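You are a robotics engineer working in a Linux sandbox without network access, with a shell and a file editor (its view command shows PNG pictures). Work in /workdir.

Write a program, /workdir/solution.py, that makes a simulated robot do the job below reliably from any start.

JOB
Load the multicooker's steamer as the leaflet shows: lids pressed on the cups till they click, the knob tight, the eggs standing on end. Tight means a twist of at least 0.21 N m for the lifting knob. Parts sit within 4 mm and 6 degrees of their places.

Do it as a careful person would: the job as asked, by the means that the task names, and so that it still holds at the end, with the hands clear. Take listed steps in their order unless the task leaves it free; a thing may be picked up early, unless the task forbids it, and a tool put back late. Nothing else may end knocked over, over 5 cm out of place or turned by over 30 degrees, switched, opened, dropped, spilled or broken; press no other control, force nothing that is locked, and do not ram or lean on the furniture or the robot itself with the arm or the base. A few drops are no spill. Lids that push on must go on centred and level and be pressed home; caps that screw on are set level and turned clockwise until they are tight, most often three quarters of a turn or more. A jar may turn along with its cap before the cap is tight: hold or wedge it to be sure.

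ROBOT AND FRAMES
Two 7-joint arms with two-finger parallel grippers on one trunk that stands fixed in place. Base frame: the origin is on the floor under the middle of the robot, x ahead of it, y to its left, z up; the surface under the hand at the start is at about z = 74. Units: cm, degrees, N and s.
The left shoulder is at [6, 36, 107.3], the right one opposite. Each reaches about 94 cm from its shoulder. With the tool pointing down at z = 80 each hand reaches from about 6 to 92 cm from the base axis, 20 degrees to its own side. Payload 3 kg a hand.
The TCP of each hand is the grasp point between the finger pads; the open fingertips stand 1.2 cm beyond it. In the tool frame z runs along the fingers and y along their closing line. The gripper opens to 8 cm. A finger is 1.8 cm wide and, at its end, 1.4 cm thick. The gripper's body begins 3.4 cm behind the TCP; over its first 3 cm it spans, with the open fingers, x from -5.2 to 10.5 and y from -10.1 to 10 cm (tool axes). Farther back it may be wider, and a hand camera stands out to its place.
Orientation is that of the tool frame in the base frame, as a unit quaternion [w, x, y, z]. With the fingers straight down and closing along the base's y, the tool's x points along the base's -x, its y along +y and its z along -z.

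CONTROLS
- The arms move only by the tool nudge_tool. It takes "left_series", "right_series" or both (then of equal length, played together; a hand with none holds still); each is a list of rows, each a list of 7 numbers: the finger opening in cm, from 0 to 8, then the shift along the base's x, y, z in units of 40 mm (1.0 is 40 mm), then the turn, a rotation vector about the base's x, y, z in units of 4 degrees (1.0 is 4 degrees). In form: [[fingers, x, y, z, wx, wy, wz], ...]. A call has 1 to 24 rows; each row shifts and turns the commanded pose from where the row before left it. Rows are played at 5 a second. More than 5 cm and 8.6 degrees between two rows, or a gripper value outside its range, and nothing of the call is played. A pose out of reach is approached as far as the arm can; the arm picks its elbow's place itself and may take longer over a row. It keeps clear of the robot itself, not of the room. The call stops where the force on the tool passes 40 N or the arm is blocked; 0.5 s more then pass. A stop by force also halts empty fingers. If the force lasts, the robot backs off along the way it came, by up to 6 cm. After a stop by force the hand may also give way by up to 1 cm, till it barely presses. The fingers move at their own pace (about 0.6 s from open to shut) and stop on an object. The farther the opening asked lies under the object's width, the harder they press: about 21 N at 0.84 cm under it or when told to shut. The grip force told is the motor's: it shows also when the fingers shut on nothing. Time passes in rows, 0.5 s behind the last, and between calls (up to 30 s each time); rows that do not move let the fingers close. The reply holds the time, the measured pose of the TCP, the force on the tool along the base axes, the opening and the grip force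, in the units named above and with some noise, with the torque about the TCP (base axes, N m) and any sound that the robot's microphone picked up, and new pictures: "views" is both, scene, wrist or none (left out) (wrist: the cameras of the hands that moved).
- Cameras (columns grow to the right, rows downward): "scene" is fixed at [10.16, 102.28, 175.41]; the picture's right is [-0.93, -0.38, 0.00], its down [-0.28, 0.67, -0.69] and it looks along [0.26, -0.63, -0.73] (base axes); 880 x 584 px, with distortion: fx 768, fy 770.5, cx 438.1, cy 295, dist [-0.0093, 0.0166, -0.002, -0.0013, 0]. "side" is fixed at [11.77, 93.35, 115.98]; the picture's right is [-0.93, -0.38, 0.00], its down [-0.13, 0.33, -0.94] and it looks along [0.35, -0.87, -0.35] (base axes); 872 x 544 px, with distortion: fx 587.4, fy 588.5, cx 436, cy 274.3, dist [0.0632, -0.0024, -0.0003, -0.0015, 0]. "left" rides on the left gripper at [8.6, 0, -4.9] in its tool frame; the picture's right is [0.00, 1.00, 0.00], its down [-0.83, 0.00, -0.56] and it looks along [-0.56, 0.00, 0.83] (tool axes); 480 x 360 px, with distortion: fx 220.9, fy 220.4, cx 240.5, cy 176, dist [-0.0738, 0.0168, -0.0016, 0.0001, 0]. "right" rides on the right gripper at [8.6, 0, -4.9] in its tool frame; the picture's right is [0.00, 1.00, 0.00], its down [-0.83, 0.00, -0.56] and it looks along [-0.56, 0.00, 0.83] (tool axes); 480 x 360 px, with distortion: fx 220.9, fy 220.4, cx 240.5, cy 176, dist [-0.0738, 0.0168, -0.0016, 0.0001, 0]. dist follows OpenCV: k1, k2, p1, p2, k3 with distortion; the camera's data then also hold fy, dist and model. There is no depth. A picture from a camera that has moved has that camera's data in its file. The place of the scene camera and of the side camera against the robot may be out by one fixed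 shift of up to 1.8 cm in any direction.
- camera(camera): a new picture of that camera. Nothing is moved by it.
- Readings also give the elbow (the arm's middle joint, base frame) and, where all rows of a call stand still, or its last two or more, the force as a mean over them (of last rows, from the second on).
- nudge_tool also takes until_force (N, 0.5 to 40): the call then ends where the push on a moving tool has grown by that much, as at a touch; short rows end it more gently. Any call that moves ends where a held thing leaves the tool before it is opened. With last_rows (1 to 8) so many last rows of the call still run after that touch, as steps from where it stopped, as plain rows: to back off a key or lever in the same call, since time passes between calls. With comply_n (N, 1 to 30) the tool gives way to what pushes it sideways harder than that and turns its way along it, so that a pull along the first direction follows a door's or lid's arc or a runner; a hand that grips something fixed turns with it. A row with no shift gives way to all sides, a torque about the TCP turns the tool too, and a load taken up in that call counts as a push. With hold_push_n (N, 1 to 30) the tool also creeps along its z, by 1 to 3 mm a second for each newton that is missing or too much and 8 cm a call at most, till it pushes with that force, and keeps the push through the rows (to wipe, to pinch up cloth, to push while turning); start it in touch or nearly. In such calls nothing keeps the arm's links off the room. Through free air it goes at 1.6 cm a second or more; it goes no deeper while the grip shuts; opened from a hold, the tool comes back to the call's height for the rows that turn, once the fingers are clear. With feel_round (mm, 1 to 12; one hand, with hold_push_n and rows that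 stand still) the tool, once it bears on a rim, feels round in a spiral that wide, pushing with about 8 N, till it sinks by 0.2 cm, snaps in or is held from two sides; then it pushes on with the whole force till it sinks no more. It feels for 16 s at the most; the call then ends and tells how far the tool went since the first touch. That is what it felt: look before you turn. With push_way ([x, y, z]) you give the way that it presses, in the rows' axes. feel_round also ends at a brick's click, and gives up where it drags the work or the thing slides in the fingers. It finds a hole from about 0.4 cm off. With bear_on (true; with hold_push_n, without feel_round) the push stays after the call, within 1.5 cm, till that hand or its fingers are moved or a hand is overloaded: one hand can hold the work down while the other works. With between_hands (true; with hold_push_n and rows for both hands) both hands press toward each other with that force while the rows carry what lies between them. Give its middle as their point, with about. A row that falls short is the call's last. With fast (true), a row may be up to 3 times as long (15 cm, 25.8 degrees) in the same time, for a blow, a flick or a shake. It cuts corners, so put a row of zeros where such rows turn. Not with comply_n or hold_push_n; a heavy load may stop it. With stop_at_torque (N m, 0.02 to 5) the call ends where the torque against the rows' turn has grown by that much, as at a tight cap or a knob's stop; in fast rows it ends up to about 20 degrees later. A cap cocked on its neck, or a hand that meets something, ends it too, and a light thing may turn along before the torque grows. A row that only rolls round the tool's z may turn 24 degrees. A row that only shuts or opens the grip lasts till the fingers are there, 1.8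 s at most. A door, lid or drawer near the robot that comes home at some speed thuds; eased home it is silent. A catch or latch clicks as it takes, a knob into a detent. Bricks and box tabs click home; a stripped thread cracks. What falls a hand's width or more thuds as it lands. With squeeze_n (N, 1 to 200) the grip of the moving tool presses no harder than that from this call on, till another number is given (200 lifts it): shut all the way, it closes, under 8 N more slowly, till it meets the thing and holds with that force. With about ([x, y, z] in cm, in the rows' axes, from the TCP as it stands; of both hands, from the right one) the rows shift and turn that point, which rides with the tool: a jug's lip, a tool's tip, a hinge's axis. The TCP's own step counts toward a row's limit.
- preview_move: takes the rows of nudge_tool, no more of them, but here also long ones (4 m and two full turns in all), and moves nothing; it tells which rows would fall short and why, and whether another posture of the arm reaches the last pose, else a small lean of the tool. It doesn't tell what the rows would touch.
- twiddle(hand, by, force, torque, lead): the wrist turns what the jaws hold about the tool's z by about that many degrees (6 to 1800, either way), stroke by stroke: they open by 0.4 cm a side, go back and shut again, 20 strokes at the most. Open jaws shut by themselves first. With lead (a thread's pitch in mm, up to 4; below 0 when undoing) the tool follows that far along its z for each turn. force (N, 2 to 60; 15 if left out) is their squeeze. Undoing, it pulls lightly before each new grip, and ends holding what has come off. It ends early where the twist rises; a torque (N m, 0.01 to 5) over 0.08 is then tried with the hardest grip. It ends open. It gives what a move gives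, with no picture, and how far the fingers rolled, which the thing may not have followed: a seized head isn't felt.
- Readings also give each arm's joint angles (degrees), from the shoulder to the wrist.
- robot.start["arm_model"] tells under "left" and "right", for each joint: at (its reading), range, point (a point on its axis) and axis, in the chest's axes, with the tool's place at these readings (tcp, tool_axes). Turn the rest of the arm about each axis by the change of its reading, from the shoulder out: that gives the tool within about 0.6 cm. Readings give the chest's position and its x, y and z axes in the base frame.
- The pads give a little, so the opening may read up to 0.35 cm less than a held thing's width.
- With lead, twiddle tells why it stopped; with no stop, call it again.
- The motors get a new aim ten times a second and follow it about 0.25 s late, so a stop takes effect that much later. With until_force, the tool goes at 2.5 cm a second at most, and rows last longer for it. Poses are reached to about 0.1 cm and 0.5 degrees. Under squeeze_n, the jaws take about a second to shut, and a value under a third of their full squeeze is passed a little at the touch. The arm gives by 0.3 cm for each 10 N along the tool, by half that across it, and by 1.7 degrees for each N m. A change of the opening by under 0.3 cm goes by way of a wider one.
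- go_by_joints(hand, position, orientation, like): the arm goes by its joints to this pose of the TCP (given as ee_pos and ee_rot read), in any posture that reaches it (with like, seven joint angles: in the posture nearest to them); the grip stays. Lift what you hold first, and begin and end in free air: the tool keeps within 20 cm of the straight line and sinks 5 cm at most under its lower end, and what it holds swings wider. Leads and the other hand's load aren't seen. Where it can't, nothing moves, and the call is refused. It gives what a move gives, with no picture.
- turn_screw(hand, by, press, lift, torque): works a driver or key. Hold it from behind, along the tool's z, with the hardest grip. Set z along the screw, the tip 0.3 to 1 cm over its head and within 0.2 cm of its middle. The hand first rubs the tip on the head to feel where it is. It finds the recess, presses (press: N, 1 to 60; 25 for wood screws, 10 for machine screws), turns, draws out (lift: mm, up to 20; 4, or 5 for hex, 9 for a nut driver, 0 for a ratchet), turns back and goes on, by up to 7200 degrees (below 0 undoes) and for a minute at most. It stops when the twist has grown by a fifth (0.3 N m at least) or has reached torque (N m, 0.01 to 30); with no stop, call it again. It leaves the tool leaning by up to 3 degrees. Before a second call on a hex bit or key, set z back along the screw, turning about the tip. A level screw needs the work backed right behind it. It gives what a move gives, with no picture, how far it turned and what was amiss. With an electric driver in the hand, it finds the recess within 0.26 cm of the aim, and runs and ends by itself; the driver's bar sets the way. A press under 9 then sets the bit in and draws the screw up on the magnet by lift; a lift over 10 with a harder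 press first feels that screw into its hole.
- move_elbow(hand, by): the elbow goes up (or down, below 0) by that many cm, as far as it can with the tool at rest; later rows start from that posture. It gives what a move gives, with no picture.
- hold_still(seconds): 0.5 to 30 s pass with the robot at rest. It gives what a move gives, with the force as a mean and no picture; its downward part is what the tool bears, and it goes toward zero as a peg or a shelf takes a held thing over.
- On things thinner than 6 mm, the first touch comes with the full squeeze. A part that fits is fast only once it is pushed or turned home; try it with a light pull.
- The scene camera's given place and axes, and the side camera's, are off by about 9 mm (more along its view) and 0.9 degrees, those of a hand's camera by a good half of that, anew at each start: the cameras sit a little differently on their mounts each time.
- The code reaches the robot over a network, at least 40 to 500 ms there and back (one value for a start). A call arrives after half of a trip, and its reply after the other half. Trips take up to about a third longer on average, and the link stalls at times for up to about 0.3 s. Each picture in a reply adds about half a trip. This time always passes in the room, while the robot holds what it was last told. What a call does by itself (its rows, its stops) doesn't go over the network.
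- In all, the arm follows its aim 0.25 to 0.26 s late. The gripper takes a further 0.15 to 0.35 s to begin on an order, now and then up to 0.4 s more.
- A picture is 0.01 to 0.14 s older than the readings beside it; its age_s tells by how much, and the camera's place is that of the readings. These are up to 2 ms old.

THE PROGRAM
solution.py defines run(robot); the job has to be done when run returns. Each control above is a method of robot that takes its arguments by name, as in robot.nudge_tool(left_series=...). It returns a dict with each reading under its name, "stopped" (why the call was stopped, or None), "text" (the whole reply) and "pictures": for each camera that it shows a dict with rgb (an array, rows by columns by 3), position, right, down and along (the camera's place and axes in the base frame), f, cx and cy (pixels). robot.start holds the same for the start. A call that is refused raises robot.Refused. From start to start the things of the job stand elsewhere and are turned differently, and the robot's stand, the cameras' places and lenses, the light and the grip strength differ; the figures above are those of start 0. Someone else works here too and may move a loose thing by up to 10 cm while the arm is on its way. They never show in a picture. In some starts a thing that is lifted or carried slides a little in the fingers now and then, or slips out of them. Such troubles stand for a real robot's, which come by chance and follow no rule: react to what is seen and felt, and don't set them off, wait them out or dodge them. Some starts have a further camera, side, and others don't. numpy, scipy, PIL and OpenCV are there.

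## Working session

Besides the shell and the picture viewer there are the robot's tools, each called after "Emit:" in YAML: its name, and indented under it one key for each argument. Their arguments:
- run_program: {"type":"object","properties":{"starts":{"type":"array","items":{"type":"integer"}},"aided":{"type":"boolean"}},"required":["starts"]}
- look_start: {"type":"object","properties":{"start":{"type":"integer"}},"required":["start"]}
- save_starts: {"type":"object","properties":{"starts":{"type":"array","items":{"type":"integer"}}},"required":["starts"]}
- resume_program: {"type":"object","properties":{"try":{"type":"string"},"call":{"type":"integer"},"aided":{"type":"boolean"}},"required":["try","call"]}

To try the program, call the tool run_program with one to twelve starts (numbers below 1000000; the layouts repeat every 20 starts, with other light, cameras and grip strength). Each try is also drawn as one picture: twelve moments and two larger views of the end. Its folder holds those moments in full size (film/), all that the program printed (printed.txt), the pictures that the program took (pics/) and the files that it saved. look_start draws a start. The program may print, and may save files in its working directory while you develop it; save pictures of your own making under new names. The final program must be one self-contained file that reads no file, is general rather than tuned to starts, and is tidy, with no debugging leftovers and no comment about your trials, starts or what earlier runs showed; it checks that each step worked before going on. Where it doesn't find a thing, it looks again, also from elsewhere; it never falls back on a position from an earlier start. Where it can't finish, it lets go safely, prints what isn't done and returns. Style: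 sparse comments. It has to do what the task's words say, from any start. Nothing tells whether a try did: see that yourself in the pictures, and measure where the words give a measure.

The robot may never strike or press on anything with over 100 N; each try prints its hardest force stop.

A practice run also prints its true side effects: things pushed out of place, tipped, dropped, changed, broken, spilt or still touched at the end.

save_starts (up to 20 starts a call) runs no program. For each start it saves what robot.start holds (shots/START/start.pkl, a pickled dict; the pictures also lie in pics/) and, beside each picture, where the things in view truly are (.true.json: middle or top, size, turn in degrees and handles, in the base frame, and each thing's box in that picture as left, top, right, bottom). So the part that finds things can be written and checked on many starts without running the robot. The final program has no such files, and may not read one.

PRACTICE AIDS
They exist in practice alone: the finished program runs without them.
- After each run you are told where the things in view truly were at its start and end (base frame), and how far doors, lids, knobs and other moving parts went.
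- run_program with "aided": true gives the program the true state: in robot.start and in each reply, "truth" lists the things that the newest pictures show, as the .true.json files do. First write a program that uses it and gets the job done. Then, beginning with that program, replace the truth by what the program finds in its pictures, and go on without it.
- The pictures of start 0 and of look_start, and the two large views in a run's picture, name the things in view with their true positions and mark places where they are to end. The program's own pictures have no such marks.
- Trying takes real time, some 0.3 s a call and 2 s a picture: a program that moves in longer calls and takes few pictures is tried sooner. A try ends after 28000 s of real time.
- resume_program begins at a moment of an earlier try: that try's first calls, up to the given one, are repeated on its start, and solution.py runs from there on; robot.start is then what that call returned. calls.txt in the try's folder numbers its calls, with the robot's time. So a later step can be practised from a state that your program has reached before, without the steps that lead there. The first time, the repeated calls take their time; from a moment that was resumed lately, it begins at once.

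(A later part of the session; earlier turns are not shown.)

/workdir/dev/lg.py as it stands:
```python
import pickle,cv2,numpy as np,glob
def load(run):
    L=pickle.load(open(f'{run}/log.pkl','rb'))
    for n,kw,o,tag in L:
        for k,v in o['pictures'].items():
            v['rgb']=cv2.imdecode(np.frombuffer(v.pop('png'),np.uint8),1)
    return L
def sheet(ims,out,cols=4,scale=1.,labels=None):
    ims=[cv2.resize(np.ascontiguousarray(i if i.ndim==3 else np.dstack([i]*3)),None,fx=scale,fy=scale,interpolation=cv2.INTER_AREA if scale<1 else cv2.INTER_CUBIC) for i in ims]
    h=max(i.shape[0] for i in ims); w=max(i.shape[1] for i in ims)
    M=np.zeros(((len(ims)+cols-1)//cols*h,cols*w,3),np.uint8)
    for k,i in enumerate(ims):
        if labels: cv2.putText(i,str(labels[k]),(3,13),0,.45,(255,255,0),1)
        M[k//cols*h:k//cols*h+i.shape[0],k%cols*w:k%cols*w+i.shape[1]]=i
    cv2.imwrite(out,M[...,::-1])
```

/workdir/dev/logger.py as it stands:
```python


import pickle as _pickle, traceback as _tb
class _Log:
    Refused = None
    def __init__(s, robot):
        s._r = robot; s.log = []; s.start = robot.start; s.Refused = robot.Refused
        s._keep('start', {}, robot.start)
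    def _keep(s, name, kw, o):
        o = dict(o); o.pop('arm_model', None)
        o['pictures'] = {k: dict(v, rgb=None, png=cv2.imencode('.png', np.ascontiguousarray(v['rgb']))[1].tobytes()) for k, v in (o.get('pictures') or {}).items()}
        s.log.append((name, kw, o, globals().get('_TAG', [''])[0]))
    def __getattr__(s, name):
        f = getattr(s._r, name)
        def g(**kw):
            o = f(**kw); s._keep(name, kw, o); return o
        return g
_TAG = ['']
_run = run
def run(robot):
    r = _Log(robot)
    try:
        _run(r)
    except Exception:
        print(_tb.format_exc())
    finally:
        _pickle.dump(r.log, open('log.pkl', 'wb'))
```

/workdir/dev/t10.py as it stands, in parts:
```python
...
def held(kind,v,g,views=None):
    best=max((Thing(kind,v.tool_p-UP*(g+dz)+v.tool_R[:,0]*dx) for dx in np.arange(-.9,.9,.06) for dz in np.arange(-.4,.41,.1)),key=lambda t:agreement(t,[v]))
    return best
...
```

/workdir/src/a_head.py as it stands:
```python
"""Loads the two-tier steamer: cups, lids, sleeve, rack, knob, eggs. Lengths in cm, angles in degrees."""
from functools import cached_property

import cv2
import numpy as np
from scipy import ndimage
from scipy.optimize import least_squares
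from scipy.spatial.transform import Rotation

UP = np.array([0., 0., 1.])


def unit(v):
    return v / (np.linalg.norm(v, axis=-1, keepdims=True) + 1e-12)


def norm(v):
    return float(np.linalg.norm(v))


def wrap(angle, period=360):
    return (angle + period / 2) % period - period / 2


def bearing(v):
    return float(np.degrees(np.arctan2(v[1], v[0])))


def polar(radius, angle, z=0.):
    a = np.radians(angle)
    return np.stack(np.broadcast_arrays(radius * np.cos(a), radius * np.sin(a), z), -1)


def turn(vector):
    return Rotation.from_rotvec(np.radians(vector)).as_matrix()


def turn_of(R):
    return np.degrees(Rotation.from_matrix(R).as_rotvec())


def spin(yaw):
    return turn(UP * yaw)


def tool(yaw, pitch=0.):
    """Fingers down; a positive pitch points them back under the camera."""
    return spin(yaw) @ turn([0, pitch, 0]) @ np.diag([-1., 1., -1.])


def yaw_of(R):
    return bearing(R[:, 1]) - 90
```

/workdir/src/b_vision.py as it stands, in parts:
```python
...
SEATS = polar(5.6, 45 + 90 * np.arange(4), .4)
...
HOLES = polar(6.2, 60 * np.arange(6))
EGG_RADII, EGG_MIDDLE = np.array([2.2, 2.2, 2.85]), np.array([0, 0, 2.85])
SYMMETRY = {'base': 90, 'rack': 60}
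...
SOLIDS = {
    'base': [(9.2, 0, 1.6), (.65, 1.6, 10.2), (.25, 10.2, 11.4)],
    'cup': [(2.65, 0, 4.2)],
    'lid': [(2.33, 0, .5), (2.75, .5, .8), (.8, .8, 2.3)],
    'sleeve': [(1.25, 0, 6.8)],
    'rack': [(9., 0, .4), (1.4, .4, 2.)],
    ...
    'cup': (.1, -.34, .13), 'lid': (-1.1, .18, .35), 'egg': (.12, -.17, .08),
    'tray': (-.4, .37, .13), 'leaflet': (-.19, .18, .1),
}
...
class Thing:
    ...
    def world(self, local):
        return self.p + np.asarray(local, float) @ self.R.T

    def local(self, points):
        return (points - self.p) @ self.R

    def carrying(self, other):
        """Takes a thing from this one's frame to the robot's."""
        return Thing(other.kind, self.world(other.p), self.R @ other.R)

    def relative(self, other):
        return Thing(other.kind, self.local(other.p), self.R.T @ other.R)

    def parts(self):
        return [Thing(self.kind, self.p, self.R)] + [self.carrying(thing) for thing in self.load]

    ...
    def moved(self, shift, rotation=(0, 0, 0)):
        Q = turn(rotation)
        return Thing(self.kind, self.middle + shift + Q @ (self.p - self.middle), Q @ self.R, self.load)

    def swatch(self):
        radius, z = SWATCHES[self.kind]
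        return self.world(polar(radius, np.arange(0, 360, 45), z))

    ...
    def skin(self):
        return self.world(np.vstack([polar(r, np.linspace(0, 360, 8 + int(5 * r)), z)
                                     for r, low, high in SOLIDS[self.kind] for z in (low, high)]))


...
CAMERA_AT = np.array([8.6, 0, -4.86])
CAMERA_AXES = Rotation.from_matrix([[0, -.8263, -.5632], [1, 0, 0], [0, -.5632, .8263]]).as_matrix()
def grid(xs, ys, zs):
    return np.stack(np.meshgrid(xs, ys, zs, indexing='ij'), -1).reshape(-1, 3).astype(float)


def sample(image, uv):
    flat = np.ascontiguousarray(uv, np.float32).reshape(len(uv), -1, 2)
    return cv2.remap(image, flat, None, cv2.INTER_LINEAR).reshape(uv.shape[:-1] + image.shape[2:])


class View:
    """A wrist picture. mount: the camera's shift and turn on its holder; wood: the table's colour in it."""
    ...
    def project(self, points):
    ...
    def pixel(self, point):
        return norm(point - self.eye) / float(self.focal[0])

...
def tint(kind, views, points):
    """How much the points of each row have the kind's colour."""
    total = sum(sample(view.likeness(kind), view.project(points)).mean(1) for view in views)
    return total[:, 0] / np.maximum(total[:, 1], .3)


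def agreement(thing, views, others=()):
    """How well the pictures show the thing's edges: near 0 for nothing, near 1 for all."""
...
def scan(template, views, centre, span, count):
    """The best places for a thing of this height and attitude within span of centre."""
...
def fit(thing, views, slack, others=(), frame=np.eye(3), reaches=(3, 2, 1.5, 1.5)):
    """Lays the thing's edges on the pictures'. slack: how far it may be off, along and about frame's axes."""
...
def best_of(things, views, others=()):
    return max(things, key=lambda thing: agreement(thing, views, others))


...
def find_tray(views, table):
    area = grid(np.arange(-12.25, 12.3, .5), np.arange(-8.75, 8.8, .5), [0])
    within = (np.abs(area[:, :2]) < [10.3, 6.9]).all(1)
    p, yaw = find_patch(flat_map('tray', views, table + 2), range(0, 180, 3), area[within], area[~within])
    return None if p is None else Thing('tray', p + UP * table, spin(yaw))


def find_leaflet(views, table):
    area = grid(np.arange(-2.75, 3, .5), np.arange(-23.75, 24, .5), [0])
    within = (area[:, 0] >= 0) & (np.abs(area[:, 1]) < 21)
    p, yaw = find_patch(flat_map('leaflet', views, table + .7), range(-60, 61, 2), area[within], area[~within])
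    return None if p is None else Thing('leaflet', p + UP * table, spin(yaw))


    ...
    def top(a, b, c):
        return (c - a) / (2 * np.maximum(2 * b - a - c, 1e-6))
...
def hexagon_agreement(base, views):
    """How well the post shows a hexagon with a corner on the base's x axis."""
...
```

```bash
cd /workdir; sed -i "s/'tray': (-.4, .37, .13)/'tray': (-.35, .34, .08)/" src/b_vision.py
cat > src/c_motion.py <<'E'

# ---------------------------------------------------------------- moving

class Mishap(Exception):
    """A step went wrong and may be tried again."""


def pose(p, R):
    return Thing('tool', p, R)


def raised(at, height):
    return Thing(at.kind, at.p + UP * height, at.R, at.load)


def block(xs, ys, behind):
    points = grid(*[np.linspace(a, b, 2 + int(b - a)) for a, b in (xs, ys, behind)])
    shell = ((points == points.min(0)) | (points == points.max(0)))[:, :2].any(1) | (points[:, 2] == behind[0])
    return points[shell] * [1, 1, -1]


HOUSING = np.vstack([block((-2.9, 2.9), (-10.1, 10.1), (3.4, 3.4)), block((-2.9, 2.9), (-10.1, 10.1), (7, 7))[::3],
                     block((-5.3, -2.7), (-1.6, 1.6), (4.5, 7)), block((7.3, 10.7), (-1.7, 1.7), (4.9, 7.5)),
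                     *[polar(5.5, np.arange(0, 360, 20), -behind) for behind in (11, 16, 22)]])


def gripper(opening):
    """Points on the hand's surface, in the tool frame."""
    fingers = [grid(np.array([-1, 0, 1]) * np.interp(h, [.5, 2.3], [.9, 1.1]),
                    np.outer([-1, 1], opening / 2 + np.array([0, .5, 1]) * np.interp(h, [.5, 2.3], [1.4, 2.6])), [-h])
               for h in np.linspace(-1.25, 3, 8)]
    return np.vstack(fingers + [HOUSING])


def offsets_to(points, columns):
    """Each point's distance from each column's wall, and its height over the column's top."""
    low, high = points[:, :2].min(0) - 3, points[:, :2].max(0) + 3
    near = (np.abs(columns[:, :2] - np.clip(columns[:, :2], low, high)).max(1) < columns[:, 2])
    near = columns[near & (columns[:, 3] > points[:, 2].min() - 30)]
    aside = np.hypot(points[:, :1] - near[:, 0], points[:, 1:2] - near[:, 1]) - near[:, 2]
    return aside, points[:, 2:] - near[:, 3]


def clearance(points, columns):
    points = points[points[:, 2] < columns[:, 3].max() + 3]
    if not len(points):
        return 3.
    aside, above = offsets_to(points, columns)
    return float(np.hypot(np.maximum(aside, 0), np.maximum(above, 0)).min(initial=3.))


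class Hand:
    def __init__(self, robot, side):
        self.robot, self.side, self.sign = robot, side, 1 if side == 'left' else -1
        self.shoulder = np.array([6., 36. * self.sign, 107.3])
        self.opening, self.held, self.sounds = 8., None, ''
        self.mount, self.wood = np.zeros(6), np.zeros(3, np.float32)
        self.read(robot.start)

    def read(self, reply):
        w, x, y, z = reply[self.side + '_ee_rot']
        self.at = pose(reply[self.side + '_ee_pos'], Rotation.from_quat([x, y, z, w]).as_matrix())
        self.gap, self.reply = reply[self.side + '_finger_gap'], reply
        self.sounds += str(reply.get('heard') or '')

    def call(self, control, **arguments):
        reply = getattr(self.robot, control)(**arguments)
        self.read(reply)
        if self.held and ('left the tool' in (reply['stopped'] or '') or self.gap < GRIPS[self.held.kind].width * .6):
            raise Mishap('the %s slipped out of the fingers' % self.held.kind)
        return reply

    def load(self):
        return self.at.carrying(self.held)

    def heading(self, at):
        """The tool's yaw, counted so that the wrist's stop is never crossed."""
        middle = bearing(at.p - self.shoulder) - 45 * self.sign
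        return middle + wrap(yaw_of(at.R) - middle)

    def strain(self, at):
        """How awkward a pose is for the arm; infinite out of reach."""
        wrist = at.local(self.shoulder) + [0, 0, 20.7]
        span = np.hypot(wrist[2], norm(wrist[:2]) - 8.8)
        twist = (self.heading(at) - bearing(at.p - self.shoulder)) * self.sign
        if not (19.5 < span < 71 and -140 < twist < 100):
            return np.inf
        return (max(span - 66, 0) / 3) ** 2 + (max(27 - span, 0) / 3) ** 2 + ((twist + 10) / 90) ** 2

    def between(self, a, b, fractions):
        """Poses on the way from a to b; the way bends round the shoulder."""
        first, last = self.heading(a), self.heading(b)
        lean = spin(-first) @ a.R
        change = turn_of(spin(-last) @ b.R @ lean.T)
        nearest = min(norm((a.p - self.shoulder)[:2]), norm((b.p - self.shoulder)[:2]), 34)
        poses = []
        for t in fractions:
            p = a.p + t * (b.p - a.p)
            out = (p - self.shoulder) * [1, 1, 0]
            poses.append(pose(p + unit(out) * max(nearest - norm(out), 0),
                              spin(first + t * (last - first)) @ turn(t * change) @ lean))
        return poses

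    def eased(self, a, b):
        t = np.linspace(0, 1, 21)
        rows = np.array(self.rows(self.between(a, b, t), a))
        time = np.cumsum(np.maximum(np.linalg.norm(rows[:, 1:4], axis=1), np.linalg.norm(rows[:, 4:], axis=1) / 1.85))
        s = np.linspace(0, 1, 3 + int(1.5 * time[-1]))[1:]
        return self.between(a, b, np.interp(s * s * (3 - 2 * s) * time[-1], time, t)) if time[-1] > .005 else []

    def rows(self, poses, start=None):
        return [[float(x) for x in (self.opening, *(b.p - a.p) / 4, *turn_of(b.R @ a.R.T) / 4)]
                for a, b in zip([start or self.at] + poses, poses)]

    def follow(self, poses, **options):
        """Plays the poses, one a row; tells whether it got through without a stop."""
        rows = self.rows(poses)
        for k in range(0, len(rows), 24):
            if self.call('nudge_tool', **{self.side + '_series': rows[k:k + 24]}, **options)['stopped']:
                return False
        return True

    def rest(self, rows=2, **options):
        self.follow([self.at] * rows, **options)

    def look(self):
        self.rest(1, views='wrist')
        return View(self.reply, self.side, self.mount, self.wood)

    def move(self, *stops):
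        poses = [p for a, b in zip((self.at,) + stops, stops) for p in self.eased(a, b)]
        if not self.follow(poses + [stops[-1]]):
            raise Mishap('the %s arm was stopped on its way' % self.side)

    def settle(self, target, within=.05):
        for _ in range(5):
            if norm(target.p - self.at.p) < within and norm(turn_of(target.R @ self.at.R.T)) < 8 * within:
                break
            self.move(target)

    def reaches(self, *stops):
        count = 24 // len(stops)
        poses = [p for a, b in zip((self.at,) + stops, stops) for p in self.between(a, b, np.arange(1, count + 1) / count)]
        try:
            return 'fall short' not in self.robot.preview_move(**{self.side + '_series': self.rows(poses)})['text']
        except self.robot.Refused:
            return True

    def creep(self, target, force, step):
        """Goes straight to target until the push grows by force; tells whether it got there."""
        count = 1 + int(norm(target.p - self.at.p) / step + norm(turn_of(target.R @ self.at.R.T)) / 4)
        return self.follow(self.between(self.at, target, np.arange(1, count + 1) / count), until_force=force)

    def lower(self, target, force, step, enough=.15):
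        """Creeps down to target, past mere grazes; tells how far over it the tool ends."""
        for attempt in range(5):
            before = self.at.p[2]
            arrived = self.creep(target, force, step)
            if arrived or self.at.p[2] - target.p[2] < enough or (attempt and before - self.at.p[2] < .15):
                break
            step = min(step, .15)
        return self.at.p[2] - target.p[2]

    def set_fingers(self, opening, squeeze=200):
        self.opening = opening
        self.rest(3, squeeze_n=squeeze)

E
cat > src/d_job.py <<'E'

# ---------------------------------------------------------------- the job

# height: of the TCP over the foot; ledge: what the fingertips must stay over; opening: on the way down.
Grip = namedtuple('Grip', 'height ledge width opening squeeze')
GRIPS = {
    'cup': Grip(3.7, 0, 5.3, 7.4, 15),
    'lid': Grip(2.2, .8, 1.62, 4., 200),
    'sleeve': Grip(6.2, 0, 2.45, 4.8, 200),
    'rack': Grip(1.85, .4, 2.8, 5., 200),
    'knob': Grip(3.7, 0, 3.1, 5.2, 200),
    'egg': Grip(3.4, 0, 4.35, 6., 10),
}
COUNTS = {'rack': 1, 'cup': 4, 'lid': 4, 'egg': 6, 'sleeve': 1, 'knob': 1}
# How far over its place a part first meets the steamer.
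ENTRY = {'cup': 1.2, 'lid': .5, 'sleeve': 9.8, 'rack': 3., 'knob': 1., 'egg': 1.45}
TRAY_FLOOR = .67
SURVEYS = [
    [((40, 44, 0, 20), (40, -14, 0, 20)), ((40, 14, 0, 20), (40, -44, 0, 20)),
     ((60, 14, 0, 8), (60, -42, 0, 8)), ((60, 42, 0, 8), (60, -14, 0, 8))],
    [((66, 30, 0, 0), (64, -28, 0, 0)), ((50, 56, 20, 15), (52, -2, 20, 15)),
     ((34, 56, 20, 28), (32, -4, 20, 28)), ((32, 28, -20, 30), (32, -28, -20, 30)),
     ((50, 0, -20, 15), (46, -56, -20, 15))],
]
Plan = namedtuple('Plan', 'cost hand thing grasp goal spin')


def lying_attitudes(kind):
    tilts = {'egg': [80], 'sleeve': [90], 'cup': [90], 'knob': [90, 72]}.get(kind, [])
    step = 30 if kind == 'egg' else 12
    return [spin(yaw) @ turn([0, tilt, 0]) for tilt in tilts for yaw in range(0, 360, step)]


def resting(kind, R, level):
    thing = Thing(kind, [0, 0, 0], R)
    lowest = thing.middle[2] - norm(R[2] * EGG_RADII) if kind == 'egg' else thing.skin()[:, 2].min()
    return raised(thing, level - lowest)


def overlap(a, b):
    apart = a.middle - b.middle
    return norm(apart[:2]) < .75 * (a.radius + b.radius) and abs(apart[2]) < .4 * (a.height + b.height)


class Job:
    def __init__(self, robot):
        self.robot = robot
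        self.hands = [Hand(robot, side) for side in ('left', 'right')]
        self.table = 74.
        self.base = self.tray = self.leaflet = None
        self.loose, self.vacated = [], []

    # ------------------------------------------------------------ room to move

    def obstacles(self, without=()):
        things = self.loose + (self.base.parts() if self.base else [])
        found = [thing.columns() for thing in things if thing not in without]
        if self.tray:
            p = self.tray.world(grid(np.linspace(-8.7, 8.7, 7), np.linspace(-5.3, 5.3, 5), [2]))
            found.append(np.insert(p, 2, 2.3, axis=1))
        if self.leaflet:
            p = grid(np.arange(0, 18, 2), np.linspace(-21, 21, 22), [0])
            p[:, 2] = np.minimum(1.73 * (p[:, 0] + 1.5), 28)
            found.append(np.insert(self.leaflet.world(p), 2, 1.6, axis=1))
        return found

    def crowding(self, at, body, obstacles):
        points = at.world(body)
        gaps = np.array([clearance(points, columns) for columns in obstacles] + [3])
        if gaps.min() < .1 or points[:, 2].min() < self.table + .2:
            return np.inf
        return float((.3 * np.maximum(2.5 - gaps, 0) ** 2 / (gaps + .1)).sum())

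    def way(self, hand, start, end, body):
        """Up, across at a height that clears everything, and down."""
        columns, level = np.vstack(self.obstacles() + [[0, 0, 200, self.table]]), 0
        count = 3 + int(norm(end.p - start.p) / 1.5 + abs(hand.heading(end) - hand.heading(start)) / 8)
        for at in hand.between(start, end, np.linspace(0, 1, count)):
            aside, above = offsets_to(at.world(body), columns)
            level = max(level, at.p[2] + 2.5 - above[aside < 2].min())
        return raised(start, max(level - start.p[2], 0)), raised(end, max(level - end.p[2], 0)), end

    def travel(self, hand, end, opening=None):
        other = self.hands[hand is self.hands[0]]
        bay = pose(other.shoulder + [26, 22 * other.sign, -3], tool(40 * other.sign))
        if norm(other.at.p - bay.p) > 5:
            other.move(*self.way(other, other.at, bay, gripper(other.gap)))
        body = gripper(max(hand.gap, opening or 0))
        over, *rest = self.way(hand, hand.at, end, np.vstack([body, hand.held.skin()]) if hand.held else body)
        if opening is not None and opening != hand.opening:
            hand.move(over)
            hand.opening = opening
        hand.move(over, *rest)
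        if norm(hand.at.p - end.p) > 2:
            raise Mishap('the %s arm fell short' % hand.side)

    # ------------------------------------------------------------ looking

    def viewpoint(self, hand, target, distance, yaw=0, pitch=10, aside=0):
        """The free pose nearest to the one asked from which the hand's camera sees target."""
        body, obstacles, options = gripper(8), self.obstacles(), []
        if hand.held:
            body = np.vstack([body, hand.held.skin()])
        for more_yaw, more_pitch, farther in grid(np.arange(-60, 61, 20), [0, -10, 10, 20, -20, -35], [0, 4, 8, 14]):
            R = tool(bearing(target - hand.shoulder) + yaw + more_yaw, pitch + more_pitch)
            at = pose(target - R @ (CAMERA_AXES @ [aside, 0, distance + farther] + CAMERA_AT), R)
            options.append((abs(more_yaw) / 40 + abs(more_pitch) / 15 + farther / 4 + hand.strain(at) / 2, at))
        for cost, at in sorted(options, key=lambda option: option[0]):
            points = at.world(body)
            if cost < np.inf and points[:, 2].min() > self.table + 9 and all(clearance(points, o) > 2 for o in obstacles):
                return cost, at
        return np.inf, None

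    def look_at(self, target, distance, yaw=0, pitch=10, aside=0, hand=None):
        hands = [hand] if hand else [h for h in self.hands if h.held] or self.hands
        options = [(*self.viewpoint(h, target, distance, yaw, pitch, aside), h) for h in hands]
        _, at, hand = min(options, key=lambda option: option[0] + norm(option[2].at.p - target) / 30)
        if at is None:
            return []
        self.travel(hand, at, None if hand.held else 8.)
        return [hand.look()]

    def survey(self, stations):
        views = []
        for hand in self.hands:
            hand.opening = 8.
            hand.move(raised(hand.at, max(self.table + 30 - hand.at.p[2], 0)))
        for station in stations:
            series = {}
            for hand, (x, y, yaw, pitch) in zip(self.hands, station):
                series[hand.side + '_series'] = hand.rows(hand.eased(hand.at, pose([x, y, self.table + 32], tool(yaw, pitch))))
            count = max(map(len, series.values())) + 2
            series = {name: rows + [[8.] + [0.] * 6] * (count - len(rows)) for name, rows in series.items()}
            for k in range(0, count, 24):
                reply = self.robot.nudge_tool(**{name: rows[k:k + 24] for name, rows in series.items()},
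                                              views='wrist' if k + 24 >= count else 'none')
            for hand in self.hands:
                hand.read(reply)
                views.append(View(reply, hand.side, hand.mount, hand.wood))
        return views

    def renewed(self, views):
        return [View(v.reply, v.side, h.mount, h.wood) for v in views for h in self.hands if h.side == v.side]

    def neighbours(self, thing):
        things = self.loose + (self.base.parts() if self.base and thing.kind != 'base' else [])
        return [t for t in things if t is not thing and norm(t.middle - thing.middle) < thing.radius + t.radius + 8]

    def steady(self, thing):
        """Whether it stands upright on the table or in the tray."""
        levels = self.table + np.array([0, TRAY_FLOOR] if thing.kind == 'egg' else [0])
        return thing.tilt < .01 and np.abs(levels - thing.p[2]).min() < .01

    def refine(self, thing, views, others=None, slack=.5):
        others = self.neighbours(thing) if others is None else others
        yaw = 4 * slack if thing.kind in SYMMETRY else 0
        reaches = (6, 4, 2.5, 1.5, 1.5) if min(view.pixel(thing.middle) for view in views) < .09 else (3, 2, 1.5, 1.5)
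        if self.steady(thing):
            return fit(thing, views, [slack, slack, 0, 0, 0, yaw], others, reaches=reaches)
        return fit(thing, views, [slack] * 3 + [20 * slack] * 2 + [yaw], others, thing.R, reaches + (1.5, 1.5))

    def locate(self, kind, views, centre, span, count=1, fallen=False, without=None):
        """Things of a kind that the views show and that aren't known yet, the best seen first."""
        known = [t for t in self.loose + (self.base.parts() if self.base else []) if t is not without]
        levels = [0, TRAY_FLOOR] if kind == 'egg' else [0]
        templates = [resting(kind, np.eye(3), self.table + level) for level in levels]
        if fallen:
            levels = {0} | {round(t.world(UP * SOLIDS[t.kind][0][2])[2] - self.table, 1) for t in known
                            if t.kind in SYMMETRY and norm((t.p - centre)[:2]) < 20}
            templates += [resting(kind, R, self.table + level) for R in [np.eye(3)] + lying_attitudes(kind)
                          for level in levels if level or R[2, 2] < 1]
        found = []
        for template in templates:
            for thing in scan(template, views, centre, span, count + 4 if self.steady(template) else 2):
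                if kind in SYMMETRY:
                    thing = best_of([thing.moved(0, UP * yaw) for yaw in range(0, SYMMETRY[kind], 4)], views)
                if not any(overlap(thing, t) and (t.kind == kind or t.radius < 5 or self.steady(thing)) for t in known):
                    found.append(self.refine(thing, views, [t for t in self.neighbours(thing) if t is not without]))
        chosen = []
        for thing in sorted(found, key=lambda t: -t.score - .04 * self.steady(t)):
            if self.shows(thing, views) and not any(overlap(thing, other) for other in chosen):
                chosen.append(thing)
        return chosen[:count]

    def shows(self, thing, views):
        return thing.score > .42 and tint(thing.kind, views, thing.swatch()[None])[0] > .3

    def missing(self, kind):
        return COUNTS[kind] - sum(t.kind == kind for t in self.loose + self.base.load)

    def take_stock(self, views, kinds, fallen=False):
        for kind in kinds:
            if self.missing(kind) > 0:
                self.loose += self.locate(kind, views, np.array([57., 3, 0]), np.array([42, 67]), self.missing(kind), fallen)

    def explore(self):
        views = []
        for stations in SURVEYS:
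            views += self.survey(stations)
            area = grid(np.arange(30, 70), np.arange(-35, 45), [self.table])
            for hand in self.hands:
                hand.wood = np.median(np.vstack([sample(v.colour, v.project(area))[sample(v.clear, v.project(area)) > .99]
                                                 for v in views if v.side == hand.side]), 0)
            views = self.renewed(views)
            self.leaflet, self.tray = find_leaflet(views, self.table), find_tray(views, self.table)
            bases = [(base, hand) for hand in self.hands for base in self.locate(
                'base', [v for v in views if v.side == hand.side], np.array([57., 3, 0]), np.array([42, 50]))]
            if bases:
                break
        else:
            raise Mishap('the steamer base was not found')
        self.base = max(bases, key=lambda pair: pair[0].score)[0]
        self.calibrate()
        views = self.renewed(views)
        self.leaflet, self.tray = find_leaflet(views, self.table), find_tray(views, self.table)
        self.take_stock(views, COUNTS)
        self.take_stock(views, COUNTS, fallen=True)
        if any(self.missing(kind) for kind in COUNTS):
            views += self.survey(SURVEYS[1])
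            self.take_stock(views, COUNTS)
            self.take_stock(views, COUNTS, fallen=True)

    def calibrate(self):
        """Finds each camera's mounting error, the table's height and the way the hexagonal post is turned."""
        first, overhead = min(self.hands, key=lambda hand: norm(hand.shoulder - self.base.p)), []
        for hand in sorted(self.hands, key=lambda hand: hand is not first):
            for _ in range(3):
                views = [view for station in ((22, -50, 0, 7), (24, 0, -10, 0), (22, 50, 0, -7), (21, 20, 32, 0))
                         for view in self.look_at(self.base.p, *station, hand=hand)]
                mount, base, good = calibrate(views, self.base, 1 if hand is first else .01)
                if not good:
                    mount, base, good = calibrate(views, self.base, 1)
                if good:
                    break
                self.find_base()
            else:
                raise Mishap('the %s camera could not be calibrated' % hand.side)
            hand.mount, self.base, self.table = mount, base, base.p[2]
            if hand is first:
                overhead = self.renewed(views[-1:]) + self.look_at(base.world(UP * 10), 12, -20, 32, hand=hand)
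                self.base = max((base, base.moved(0, UP * 90)), key=lambda b: hexagon_agreement(b, overhead))

    def find_base(self):
        for yaw in (0, 50, -50):
            views = self.look_at(self.base.p, 34, yaw, 20)
            others = [hand.load() for hand in self.hands if hand.held]
            turned = [self.base.moved(0, UP * angle) for angle in (0, -15, 15, -30, 30)] if views else []
            found = [fit(best_of([t.moved(0, UP * angle) for angle in range(-8, 9, 4)], views, others), views,
                         [.5, .5, 0, 0, 0, 3], others) for base in turned for t in scan(base, views, base.p, 14, 2)]
            if found and max(base.score for base in found) > .42:
                self.base = max(found, key=lambda base: base.score)
                return
        raise Mishap('the steamer base was not found again')

    def follow_base(self, view, others):
        """Updates the steamer's pose; tells whether the view shows it about where it was."""
        base = fit(self.base, [view], [.3, .3, 0, 0, 0, 1], others, reaches=(6, 4, 2.5, 1.5, 1.5))
        if base.score < .35:
            return False
        if norm(base.p - self.base.p) > .05 or norm(turn_of(base.R @ self.base.R.T)) > 1.2:
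            self.base = base
        return True

    def search(self, kind, near):
        """Looks for a part that is not where it was, first close by, then over the whole table."""
        views = []
        for distance, yaw, pitch in ((24, 0, 20), (26, 50, 5), (36, -50, 15)):
            views += self.look_at(np.r_[near[:2], self.table + 2], distance, yaw, pitch)
            if len(views) > 1:
                found = self.locate(kind, views, near, distance - 10, fallen=True)
                if found:
                    self.loose += found
                    return
        for stations in SURVEYS:
            views += self.survey(stations)
            self.take_stock(views, [kind], fallen=True)
            if not self.missing(kind):
                return

    def replace(self, thing, seen):
        self.loose[self.loose.index(thing)] = seen
        return seen

    def spot(self, thing, views):
        """The thing where the views show it now, even if it was moved."""
        seen = self.refine(thing, views)
        if not self.shows(seen, views):
            found = self.locate(thing.kind, views[-1:], thing.middle, 12, without=thing)
            if not found:
                self.loose.remove(thing)
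                self.search(thing.kind, thing.middle)
                raise Mishap('the %s was not where it had been' % thing.kind)
            seen = found[0]
        return self.replace(thing, seen)

    # ------------------------------------------------------------ planning

    def grasp_on(self, thing, yaw, pitch):
        grip, R = GRIPS[thing.kind], thing.R @ tool(yaw, pitch)
        tips = grid([-.9, .9], [0], [1.25]) @ R.T
        at = pose(thing.world(UP * max(grip.height, grip.ledge + .15 - (tips @ thing.R[:, 2]).min())), R)
        floor = thing.middle[2] - thing.radius if thing.tilt > 45 else self.table
        return raised(at, max(floor + .35 - at.p[2] - tips[:, 2].min(), 0))

    def release_pose(self, held, goal, angle):
        """The tool's pose that has the held thing at goal, turned by angle about its axis."""
        R = goal.R @ spin(angle) @ held.R.T
        at = pose(goal.p - R @ held.p, R)
        if held.kind == 'sleeve' and goal.p[2] > self.table + 1:
            return raised(at, max(self.table + 11.9 - 3.4 / max(-R[2, 2], .85) - at.p[2], 0))
        return at

    def effort(self, hand, at, body, obstacles):
        strain = max(hand.strain(raised(at, height)) for height in (0, 6, 12))
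        return strain + self.crowding(at, body, obstacles) if strain < np.inf else strain

    def best_release(self, hand, held, goal, obstacles):
        body, step = gripper(GRIPS[held.kind].width + .9), SYMMETRY.get(held.kind, 10)
        start = 0 if held.kind in SYMMETRY else -yaw_of(held.R.T)
        return min((self.effort(hand, self.release_pose(held, goal, angle), body, obstacles), angle)
                   for angle in start + np.arange(0, 360, step))

    def plans(self, thing, goal, without=None):
        """Ways to take a thing to goal, the easiest first."""
        kind, obstacles, found = thing.kind, self.obstacles([thing, without]), []
        shape = thing if kind in SYMMETRY else Thing(kind, thing.p, spin(bearing(thing.R[:, 2])) @ turn([0, thing.tilt, 0]))
        if kind == 'knob' and goal.p[2] > self.table + 1:
            pitches = [0]
        elif thing.tilt > 20:
            pitches = [0] + [sign * pitch for pitch in range(10, 56, 5) for sign in (1, -1)]
        else:
            pitches = [0, 8, -8, 15, -15] + ([] if kind == 'rack' else [22, -22, 30, -30])
        body = gripper(GRIPS[kind].opening)
        for pitch in pitches:
            grasps = [self.grasp_on(shape, yaw, pitch) for yaw in range(0, 360, 10)]
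            grasps = [at for at in grasps if at.R[2, 2] < -.5 and abs(at.R[2, 1]) < .13]
            lean = abs(pitch) / 12 + (pitch / 25) ** 2
            if found and min(plan.cost for plan in found) < lean:
                break
            for hand in self.hands:
                costs = [self.effort(hand, at, body, obstacles) for at in grasps]
                for k in np.argsort(costs)[:12 if kind in SYMMETRY else 2]:
                    if costs[k] < np.inf:
                        cost, angle = self.best_release(hand, grasps[k].relative(shape), goal, obstacles)
                        found.append(Plan(costs[k] + cost + lean, hand, thing, grasps[k], goal, angle))
        return sorted((plan for plan in found if plan.cost < np.inf), key=lambda plan: plan.cost)

    def free_places(self, thing):
        """Places where a thing can be stood for a moment: those that parts came from."""
        obstacles, found = self.obstacles([thing]), []
        for old in self.vacated:
            if old.kind == thing.kind and old.p[2] > self.table + .3:
                if not any(overlap(old, other) for other in self.loose):
                    found.append(old)
            elif old.p[2] < self.table + .3:
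                place = Thing(thing.kind, old.p)
                if all(clearance(place.skin(), columns) > 2 for columns in obstacles):
                    found.append(place)
        return found

    def route(self, things, goal):
        """The first leg of the easiest way to get one of the things to goal, by way of a free place if need be."""
        plans = sorted((plan for thing in things for plan in self.plans(thing, goal)), key=lambda plan: plan.cost)
        if not plans or plans[0].cost > 14:
            for thing in things:
                for place in self.free_places(thing):
                    onward = self.plans(place, goal, thing)
                    if onward and (norm(place.p - thing.p) > 2 or not self.steady(thing)):
                        extra = onward[0].cost + (4 if place.p[2] > self.table + .3 or thing.kind != 'egg' else 12)
                        plans += [plan._replace(cost=plan.cost + extra) for plan in self.plans(thing, place)[:3]]
        for plan in sorted(plans, key=lambda plan: plan.cost)[:14]:
            release = self.release_pose(plan.grasp.relative(self.shape_of(plan.thing)), plan.goal, plan.spin)
            if plan.hand.reaches(raised(plan.grasp, 8), plan.grasp, raised(plan.grasp, 12), raised(release, 8), release):
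                return plan
        raise Mishap('no way was found to move the %s' % goal.kind)

    @staticmethod
    def shape_of(thing):
        if thing.kind in SYMMETRY:
            return thing
        return Thing(thing.kind, thing.p, spin(bearing(thing.R[:, 2])) @ turn([0, thing.tilt, 0]))

    # ------------------------------------------------------------ handling

    def pick(self, plan):
        hand, thing, grip = plan.hand, plan.thing, GRIPS[plan.thing.kind]
        views = []
        if not self.steady(thing):
            views = self.look_at(thing.middle, 15, 45, 25) + self.look_at(thing.middle, 15, -45, 0)
        self.travel(hand, raised(plan.grasp, 12 if thing.kind == 'rack' else 7), grip.opening)
        views.append(hand.look())
        thing = self.spot(thing, views)
        if norm(thing.middle - plan.thing.middle) > .6 or norm(thing.R[:, 2] - plan.thing.R[:, 2]) > .1:
            return False

        def grasp():
            axis = np.cross(plan.thing.R[:, 2], thing.R[:, 2])
            Q = turn(np.degrees(axis))
            return pose(thing.middle + Q @ (plan.grasp.p - plan.thing.middle), Q @ plan.grasp.R)

        hand.settle(raised(grasp(), thing.height - grip.height + 2.5 if self.steady(thing) else 4), .15)
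        if hand.lower(grasp(), 5, .4) > .5:
            raise Mishap('the fingers met something over the %s' % thing.kind)
        views.append(hand.look())
        seen = self.refine(thing, views[-1:] if self.steady(thing) else views, slack=.2)
        if agreement(seen, views[-1:]) < .2:
            raise Mishap('the %s is not between the fingers' % thing.kind)
        thing = self.replace(thing, self.refine(seen, views, slack=.2))
        hand.settle(grasp(), .07)
        hand.set_fingers(0., grip.squeeze)
        if abs(hand.gap - grip.width) > .4:
            hand.set_fingers(grip.opening)
            raise Mishap('the %s was not gripped' % thing.kind)
        hand.held = hand.at.relative(thing)
        hand.held.p[1] -= hand.held.world(UP * grip.height)[1]
        self.loose.remove(thing)
        if self.steady(thing) and not any(norm(old.p - thing.p) < 2 for old in self.vacated):
            self.vacated.append(thing)
        return True

    def check_grip(self, hand, view):
        """Measures how the thing lies in the fingers, in case it has slid."""
        thing, tool_R = view.tool.carrying(hand.held), view.tool.R
        twist = 1.5 if thing.kind == 'rack' else 0
        seen = fit(thing, [view], [.04, .02, .1, .2, .5, twist], frame=tool_R)
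        if seen.score < .5:
            pivot = thing.middle - view.tool.p
            options = []
            for across, down, pitch in grid([0, -.2, .2], np.arange(-.2, 1.5, .1), [0] if thing.kind == 'egg' else range(-15, 16, 3)):
                rotation = tool_R[:, 1] * pitch
                options.append(thing.moved(turn(rotation) @ pivot - pivot + tool_R[:, 0] * across - UP * down, rotation))
            slid = fit(best_of(options, [view]), [view], [.1, .02, .1, .2, 1.5, twist], frame=tool_R)
            if slid.score > max(seen.score + .12, .35):
                seen = slid
        hand.held = view.tool.relative(seen)

    def carry(self, hand, goal, entry):
        """Takes the held thing to just over goal() and returns the tool's pose for setting it down."""
        for _ in range(3):
            cost, angle = self.best_release(hand, hand.held, goal(), self.obstacles())
            if cost == np.inf:
                break
            hover = raised(self.release_pose(hand.held, raised(goal(), entry), angle), 3.5)
            self.travel(hand, hover)
            view = hand.look()
            self.check_grip(hand, view)
            if hand.held.kind != 'rack' and norm((goal().p - self.base.p)[:2]) < 9:
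                if not self.follow_base(view, [hand.load()] + self.loose):
                    self.find_base()
                    continue
            over = self.release_pose(hand.held, raised(goal(), entry + .5), angle)
            if norm(turn_of(over.R @ hover.R.T)) < 5 and norm((over.p - hover.p)[:2]) < 1:
                hand.settle(over)
                return self.release_pose(hand.held, goal(), angle)
        raise Mishap('the %s could not be brought over its place' % hand.held.kind)

    def let_go(self, hand):
        thing, hand.held = hand.load(), None
        hand.set_fingers(GRIPS[thing.kind].width + .9, GRIPS[thing.kind].squeeze)
        hand.move(raised(hand.at, 12 if thing.kind == 'rack' else 8))
        return thing

    def set_down(self, hand, place):
        at = self.carry(hand, lambda: place, 1.5)
        hand.lower(raised(at, -.5), 2.5, .15, .65)
        self.let_go(hand)
        self.loose.append(Thing(place.kind, place.p, place.R))

    def insert(self, hand, at):
        """Lowers the held part onto its place; tells whether it got there."""
        kind = hand.held.kind
        if kind == 'lid':
            hand.sounds = ''
            hand.lower(at, 4, .1, .6)
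            for force in (12, 20, 28):
                if not hand.sounds:
                    hand.creep(raised(at, -1), force, .1)
            return bool(hand.sounds) or hand.at.p[2] < at.p[2] + .12
        if kind == 'knob':
            return hand.lower(at, 3, .1, .8) < .8
        if kind == 'egg':
            return hand.lower(raised(at, -.1), 2, .12, .45) < .6
        if kind in ('sleeve', 'rack'):
            hexagon = raised(at, self.table + 10.5 - (at.carrying(hand.held).p[2]))
            if hand.lower(hexagon, 4, .2) > .4:
                return False
            hand.settle(hexagon)
            return hand.lower(raised(at, -.1 * (kind == 'rack')), 6, .25, .25) < .35
        return hand.lower(raised(at, -.15), 4, .15, .3) < .4

    def tighten(self, hand):
        start, hand.held = hand.at.p[2], None
        for _ in range(6):
            reply = hand.call('twiddle', hand=hand.side, by=1080, force=15, torque=.28, lead=1.)
            if reply['stopped']:
                break
        hand.opening = hand.gap
        return start - hand.at.p[2]

    def deliver(self, hand, place):
        at = self.carry(hand, lambda: self.base.carrying(place), ENTRY[place.kind])
        if not self.insert(hand, at):
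            hand.move(raised(at, ENTRY[place.kind] + 2))
            raise Mishap('the %s did not go into its place' % place.kind)
        if place.kind == 'knob':
            self.tighten(hand)
            hand.move(raised(hand.at, 8))
        else:
            self.let_go(hand)
        view = hand.look()
        if not self.follow_base(view, [self.base.carrying(place)] + self.loose) and place.kind != 'rack':
            self.find_base()
        goal = self.base.carrying(place)
        seen = fit(goal, [view], [.2, .2, .1, 2, 2, 2 * (place.kind == 'rack')], self.base.parts(),
                   reaches=(6, 4, 2.5, 1.5, 1.5))
        self.base.load.append(self.base.relative(Thing(place.kind, np.r_[seen.p[:2], goal.p[2]], goal.R))
                              if place.kind == 'cup' else place)
        return seen, goal

    def recover(self):
        for hand in self.hands:
            if hand.held and hand.gap < GRIPS[hand.held.kind].width * .6:
                thing, hand.held = hand.load(), None
                hand.opening = GRIPS[thing.kind].opening
                hand.move(raised(hand.at, 6))
                self.search(thing.kind, thing.middle)

    def install(self, place):
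        kind = place.kind
        for _ in range(12):
            try:
                self.recover()
                hand = next((hand for hand in self.hands if hand.held), None)
                if not hand:
                    things = [thing for thing in self.loose if thing.kind == kind]
                    if not things:
                        self.search(kind, self.base.p)
                        continue
                    goal = self.base.carrying(place)
                    plan = self.route(things, goal)
                    if not self.pick(plan):
                        continue
                    hand = plan.hand
                    if plan.goal is not goal:
                        self.set_down(hand, plan.goal)
                        continue
                self.deliver(hand, place)
                return
            except Mishap as mishap:
                print('Trying again: %s.' % mishap)
        raise Mishap('the %s is not in its place' % kind)

    def work(self):
        self.explore()
        for seat in sorted(SEATS, key=lambda seat: -self.base.world(seat)[0]):
            self.install(Thing('cup', seat))
        for cup in list(self.base.load):
            self.install(Thing('lid', cup.p + UP * 3.7))
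        self.install(Thing('sleeve', UP * 1.6))
        self.install(Thing('rack', UP * 8.4))
        self.install(Thing('knob', UP * 10.4))
        far = max(range(6), key=lambda k: norm(self.base.world(HOLES[k]) - self.hands[1].shoulder))
        for k in (far + np.array([0, 1, -1, 2, -2, 3])) % 6:
            self.install(Thing('egg', HOLES[k] + UP * 7.35, spin(60 * k)))


def run(robot):
    job = Job(robot)
    try:
        job.work()
    except Mishap as mishap:
        print('Not done: %s.' % mishap)
E
sed -i 's/^from functools import cached_property/from collections import namedtuple\nfrom functools import cached_property/' src/a_head.py
cat > dev/trace.py <<'E'


import time as _time
np.set_printoptions(precision=2, suppress=True, linewidth=170)
_out = open('trace.txt', 'w')
def _say(*a):
    print(*a, file=_out, flush=True)
def _s(x):
    if isinstance(x, Plan): return 'Plan(%.1f %s %s grasp %s goal %s)' % (x.cost, x.hand.side, _s(x.thing), _s(x.grasp), _s(x.goal))
    if isinstance(x, Thing):
        if x.kind == 'tool': return '<%s y%.0f p%.0f>' % (x.p, wrap(yaw_of(x.R)), np.degrees(np.arcsin(np.clip(x.R[2, 0], -1, 1))))
        return '%s%s%s%s s%.2f' % (x.kind, x.p, ' t%.1f' % x.tilt if x.tilt > .05 else '', ' y%.1f' % wrap(yaw_of(x.R)) if x.kind in SYMMETRY else '', x.score)
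    if isinstance(x, Hand): return x.side
    if isinstance(x, View): return 'v'
    if isinstance(x, (list, tuple)): return '[' + ', '.join(_s(a) for a in x) + ']'
    if isinstance(x, float): return '%.2f' % x
    return str(x) if not callable(x) else 'f'
_depth = [0]
_R = [None]
def _wrap(cls, name, post=None, pre=False):
    f = getattr(cls, name)
    def g(self, *a, **k):
        t0 = _time.time(); _TAG[0] = name; d = _depth[0]
        n = lambda: len(_R[0].log) - 1
        if pre: _say(' ' * d + '%d %s(%s)' % (n(), name, _s(a)[1:-1]))
        _depth[0] += 1
        try:
            r = f(self, *a, **k)
        except Exception as e:
            _say(' ' * d + '%d %s RAISED %r' % (n(), name, e)); raise
        finally:
            _depth[0] = d
        if not pre or r is not None or post:
            _say(' ' * d + '%d %s(%s) -> %s %s %s' % (n(), name, '' if pre else _s(a)[1:-1], _s(r), post(self, a, r) if post else '', '%.0fs' % (_time.time() - t0) if _time.time() - t0 > 3 else ''))
        return r
    setattr(cls, name, g)
def _truth(thing):
    N = {'base': 'steamer base', 'cup': 'pudding cup', 'sleeve': 'spacer sleeve', 'rack': 'egg rack', 'egg': 'brown egg', 'lid': 'cup lid', 'knob': 'lifting knob'}
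    for n, kw, o, tag in _R[0].log[::-1][:6]:
        T = [t for t in o.get('truth') or [] if t['name'] == N[thing.kind] and norm(thing.middle - t['centre']) < 2.5]
        if T:
            t = min(T, key=lambda t: norm(thing.middle - t['centre']))
            return 'ERR%s t%s%s' % (thing.middle - t['centre'], t['tilt'], ' y%.1f' % wrap(yaw_of(thing.R) - t['yaw'], 60) if thing.kind in SYMMETRY else '')
    return ''
for _n in ('install', 'search', 'find_base', 'set_down', 'explore', 'recover', 'finish', 'inspect'):
    if hasattr(Job, _n) and _n != 'recover': _wrap(Job, _n, pre=True)
_wrap(Job, 'calibrate', lambda s, a, r: '%s %s %s %s' % (_s(s.base), _truth(s.base), s.hands[0].mount, s.hands[1].mount), pre=True)
_wrap(Job, 'locate'); _wrap(Job, 'route')
_wrap(Job, 'spot', lambda s, a, r: _truth(r))
_wrap(Job, 'pick', lambda s, a, r: a[0].hand.held and '%s gap %.2f' % (_s(a[0].hand.held), a[0].hand.gap), pre=True)
_wrap(Job, 'check_grip', lambda s, a, r: '%s %s' % (_s(a[0].held), _truth(a[0].load())))
_wrap(Job, 'follow_base', lambda s, a, r: '%s %s' % (_s(s.base), _truth(s.base)))
_wrap(Job, 'insert', lambda s, a, r: 'off %s %r' % (a[0].at.p - a[1].p, a[0].sounds))
_wrap(Job, 'tighten', lambda s, a, r: '%s %s' % (a[0].reply['stopped'], a[0].reply[a[0].side + '_moment']))
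_wrap(Job, 'deliver', lambda s, a, r: _truth(s.base.parts()[-1]), pre=True)
_wrap(Hand, 'reaches', None) if 0 else None
_oldinit = Job.__init__
def _init(self, robot):
    _R[0] = robot; _oldinit(self, robot)
Job.__init__ = _init
E
cat > build.sh <<'E'
#!/bin/sh
cd /workdir
cat src/[a-d]_*.py > final.py
if [ "$1" = final ]; then cp final.py solution.py; else cat final.py dev/logger.py dev/trace.py > solution.py; fi
python3 -m py_compile solution.py && wc -l final.py
E
chmod +x build.sh; ./build.sh
```

```text
1222 final.py
```

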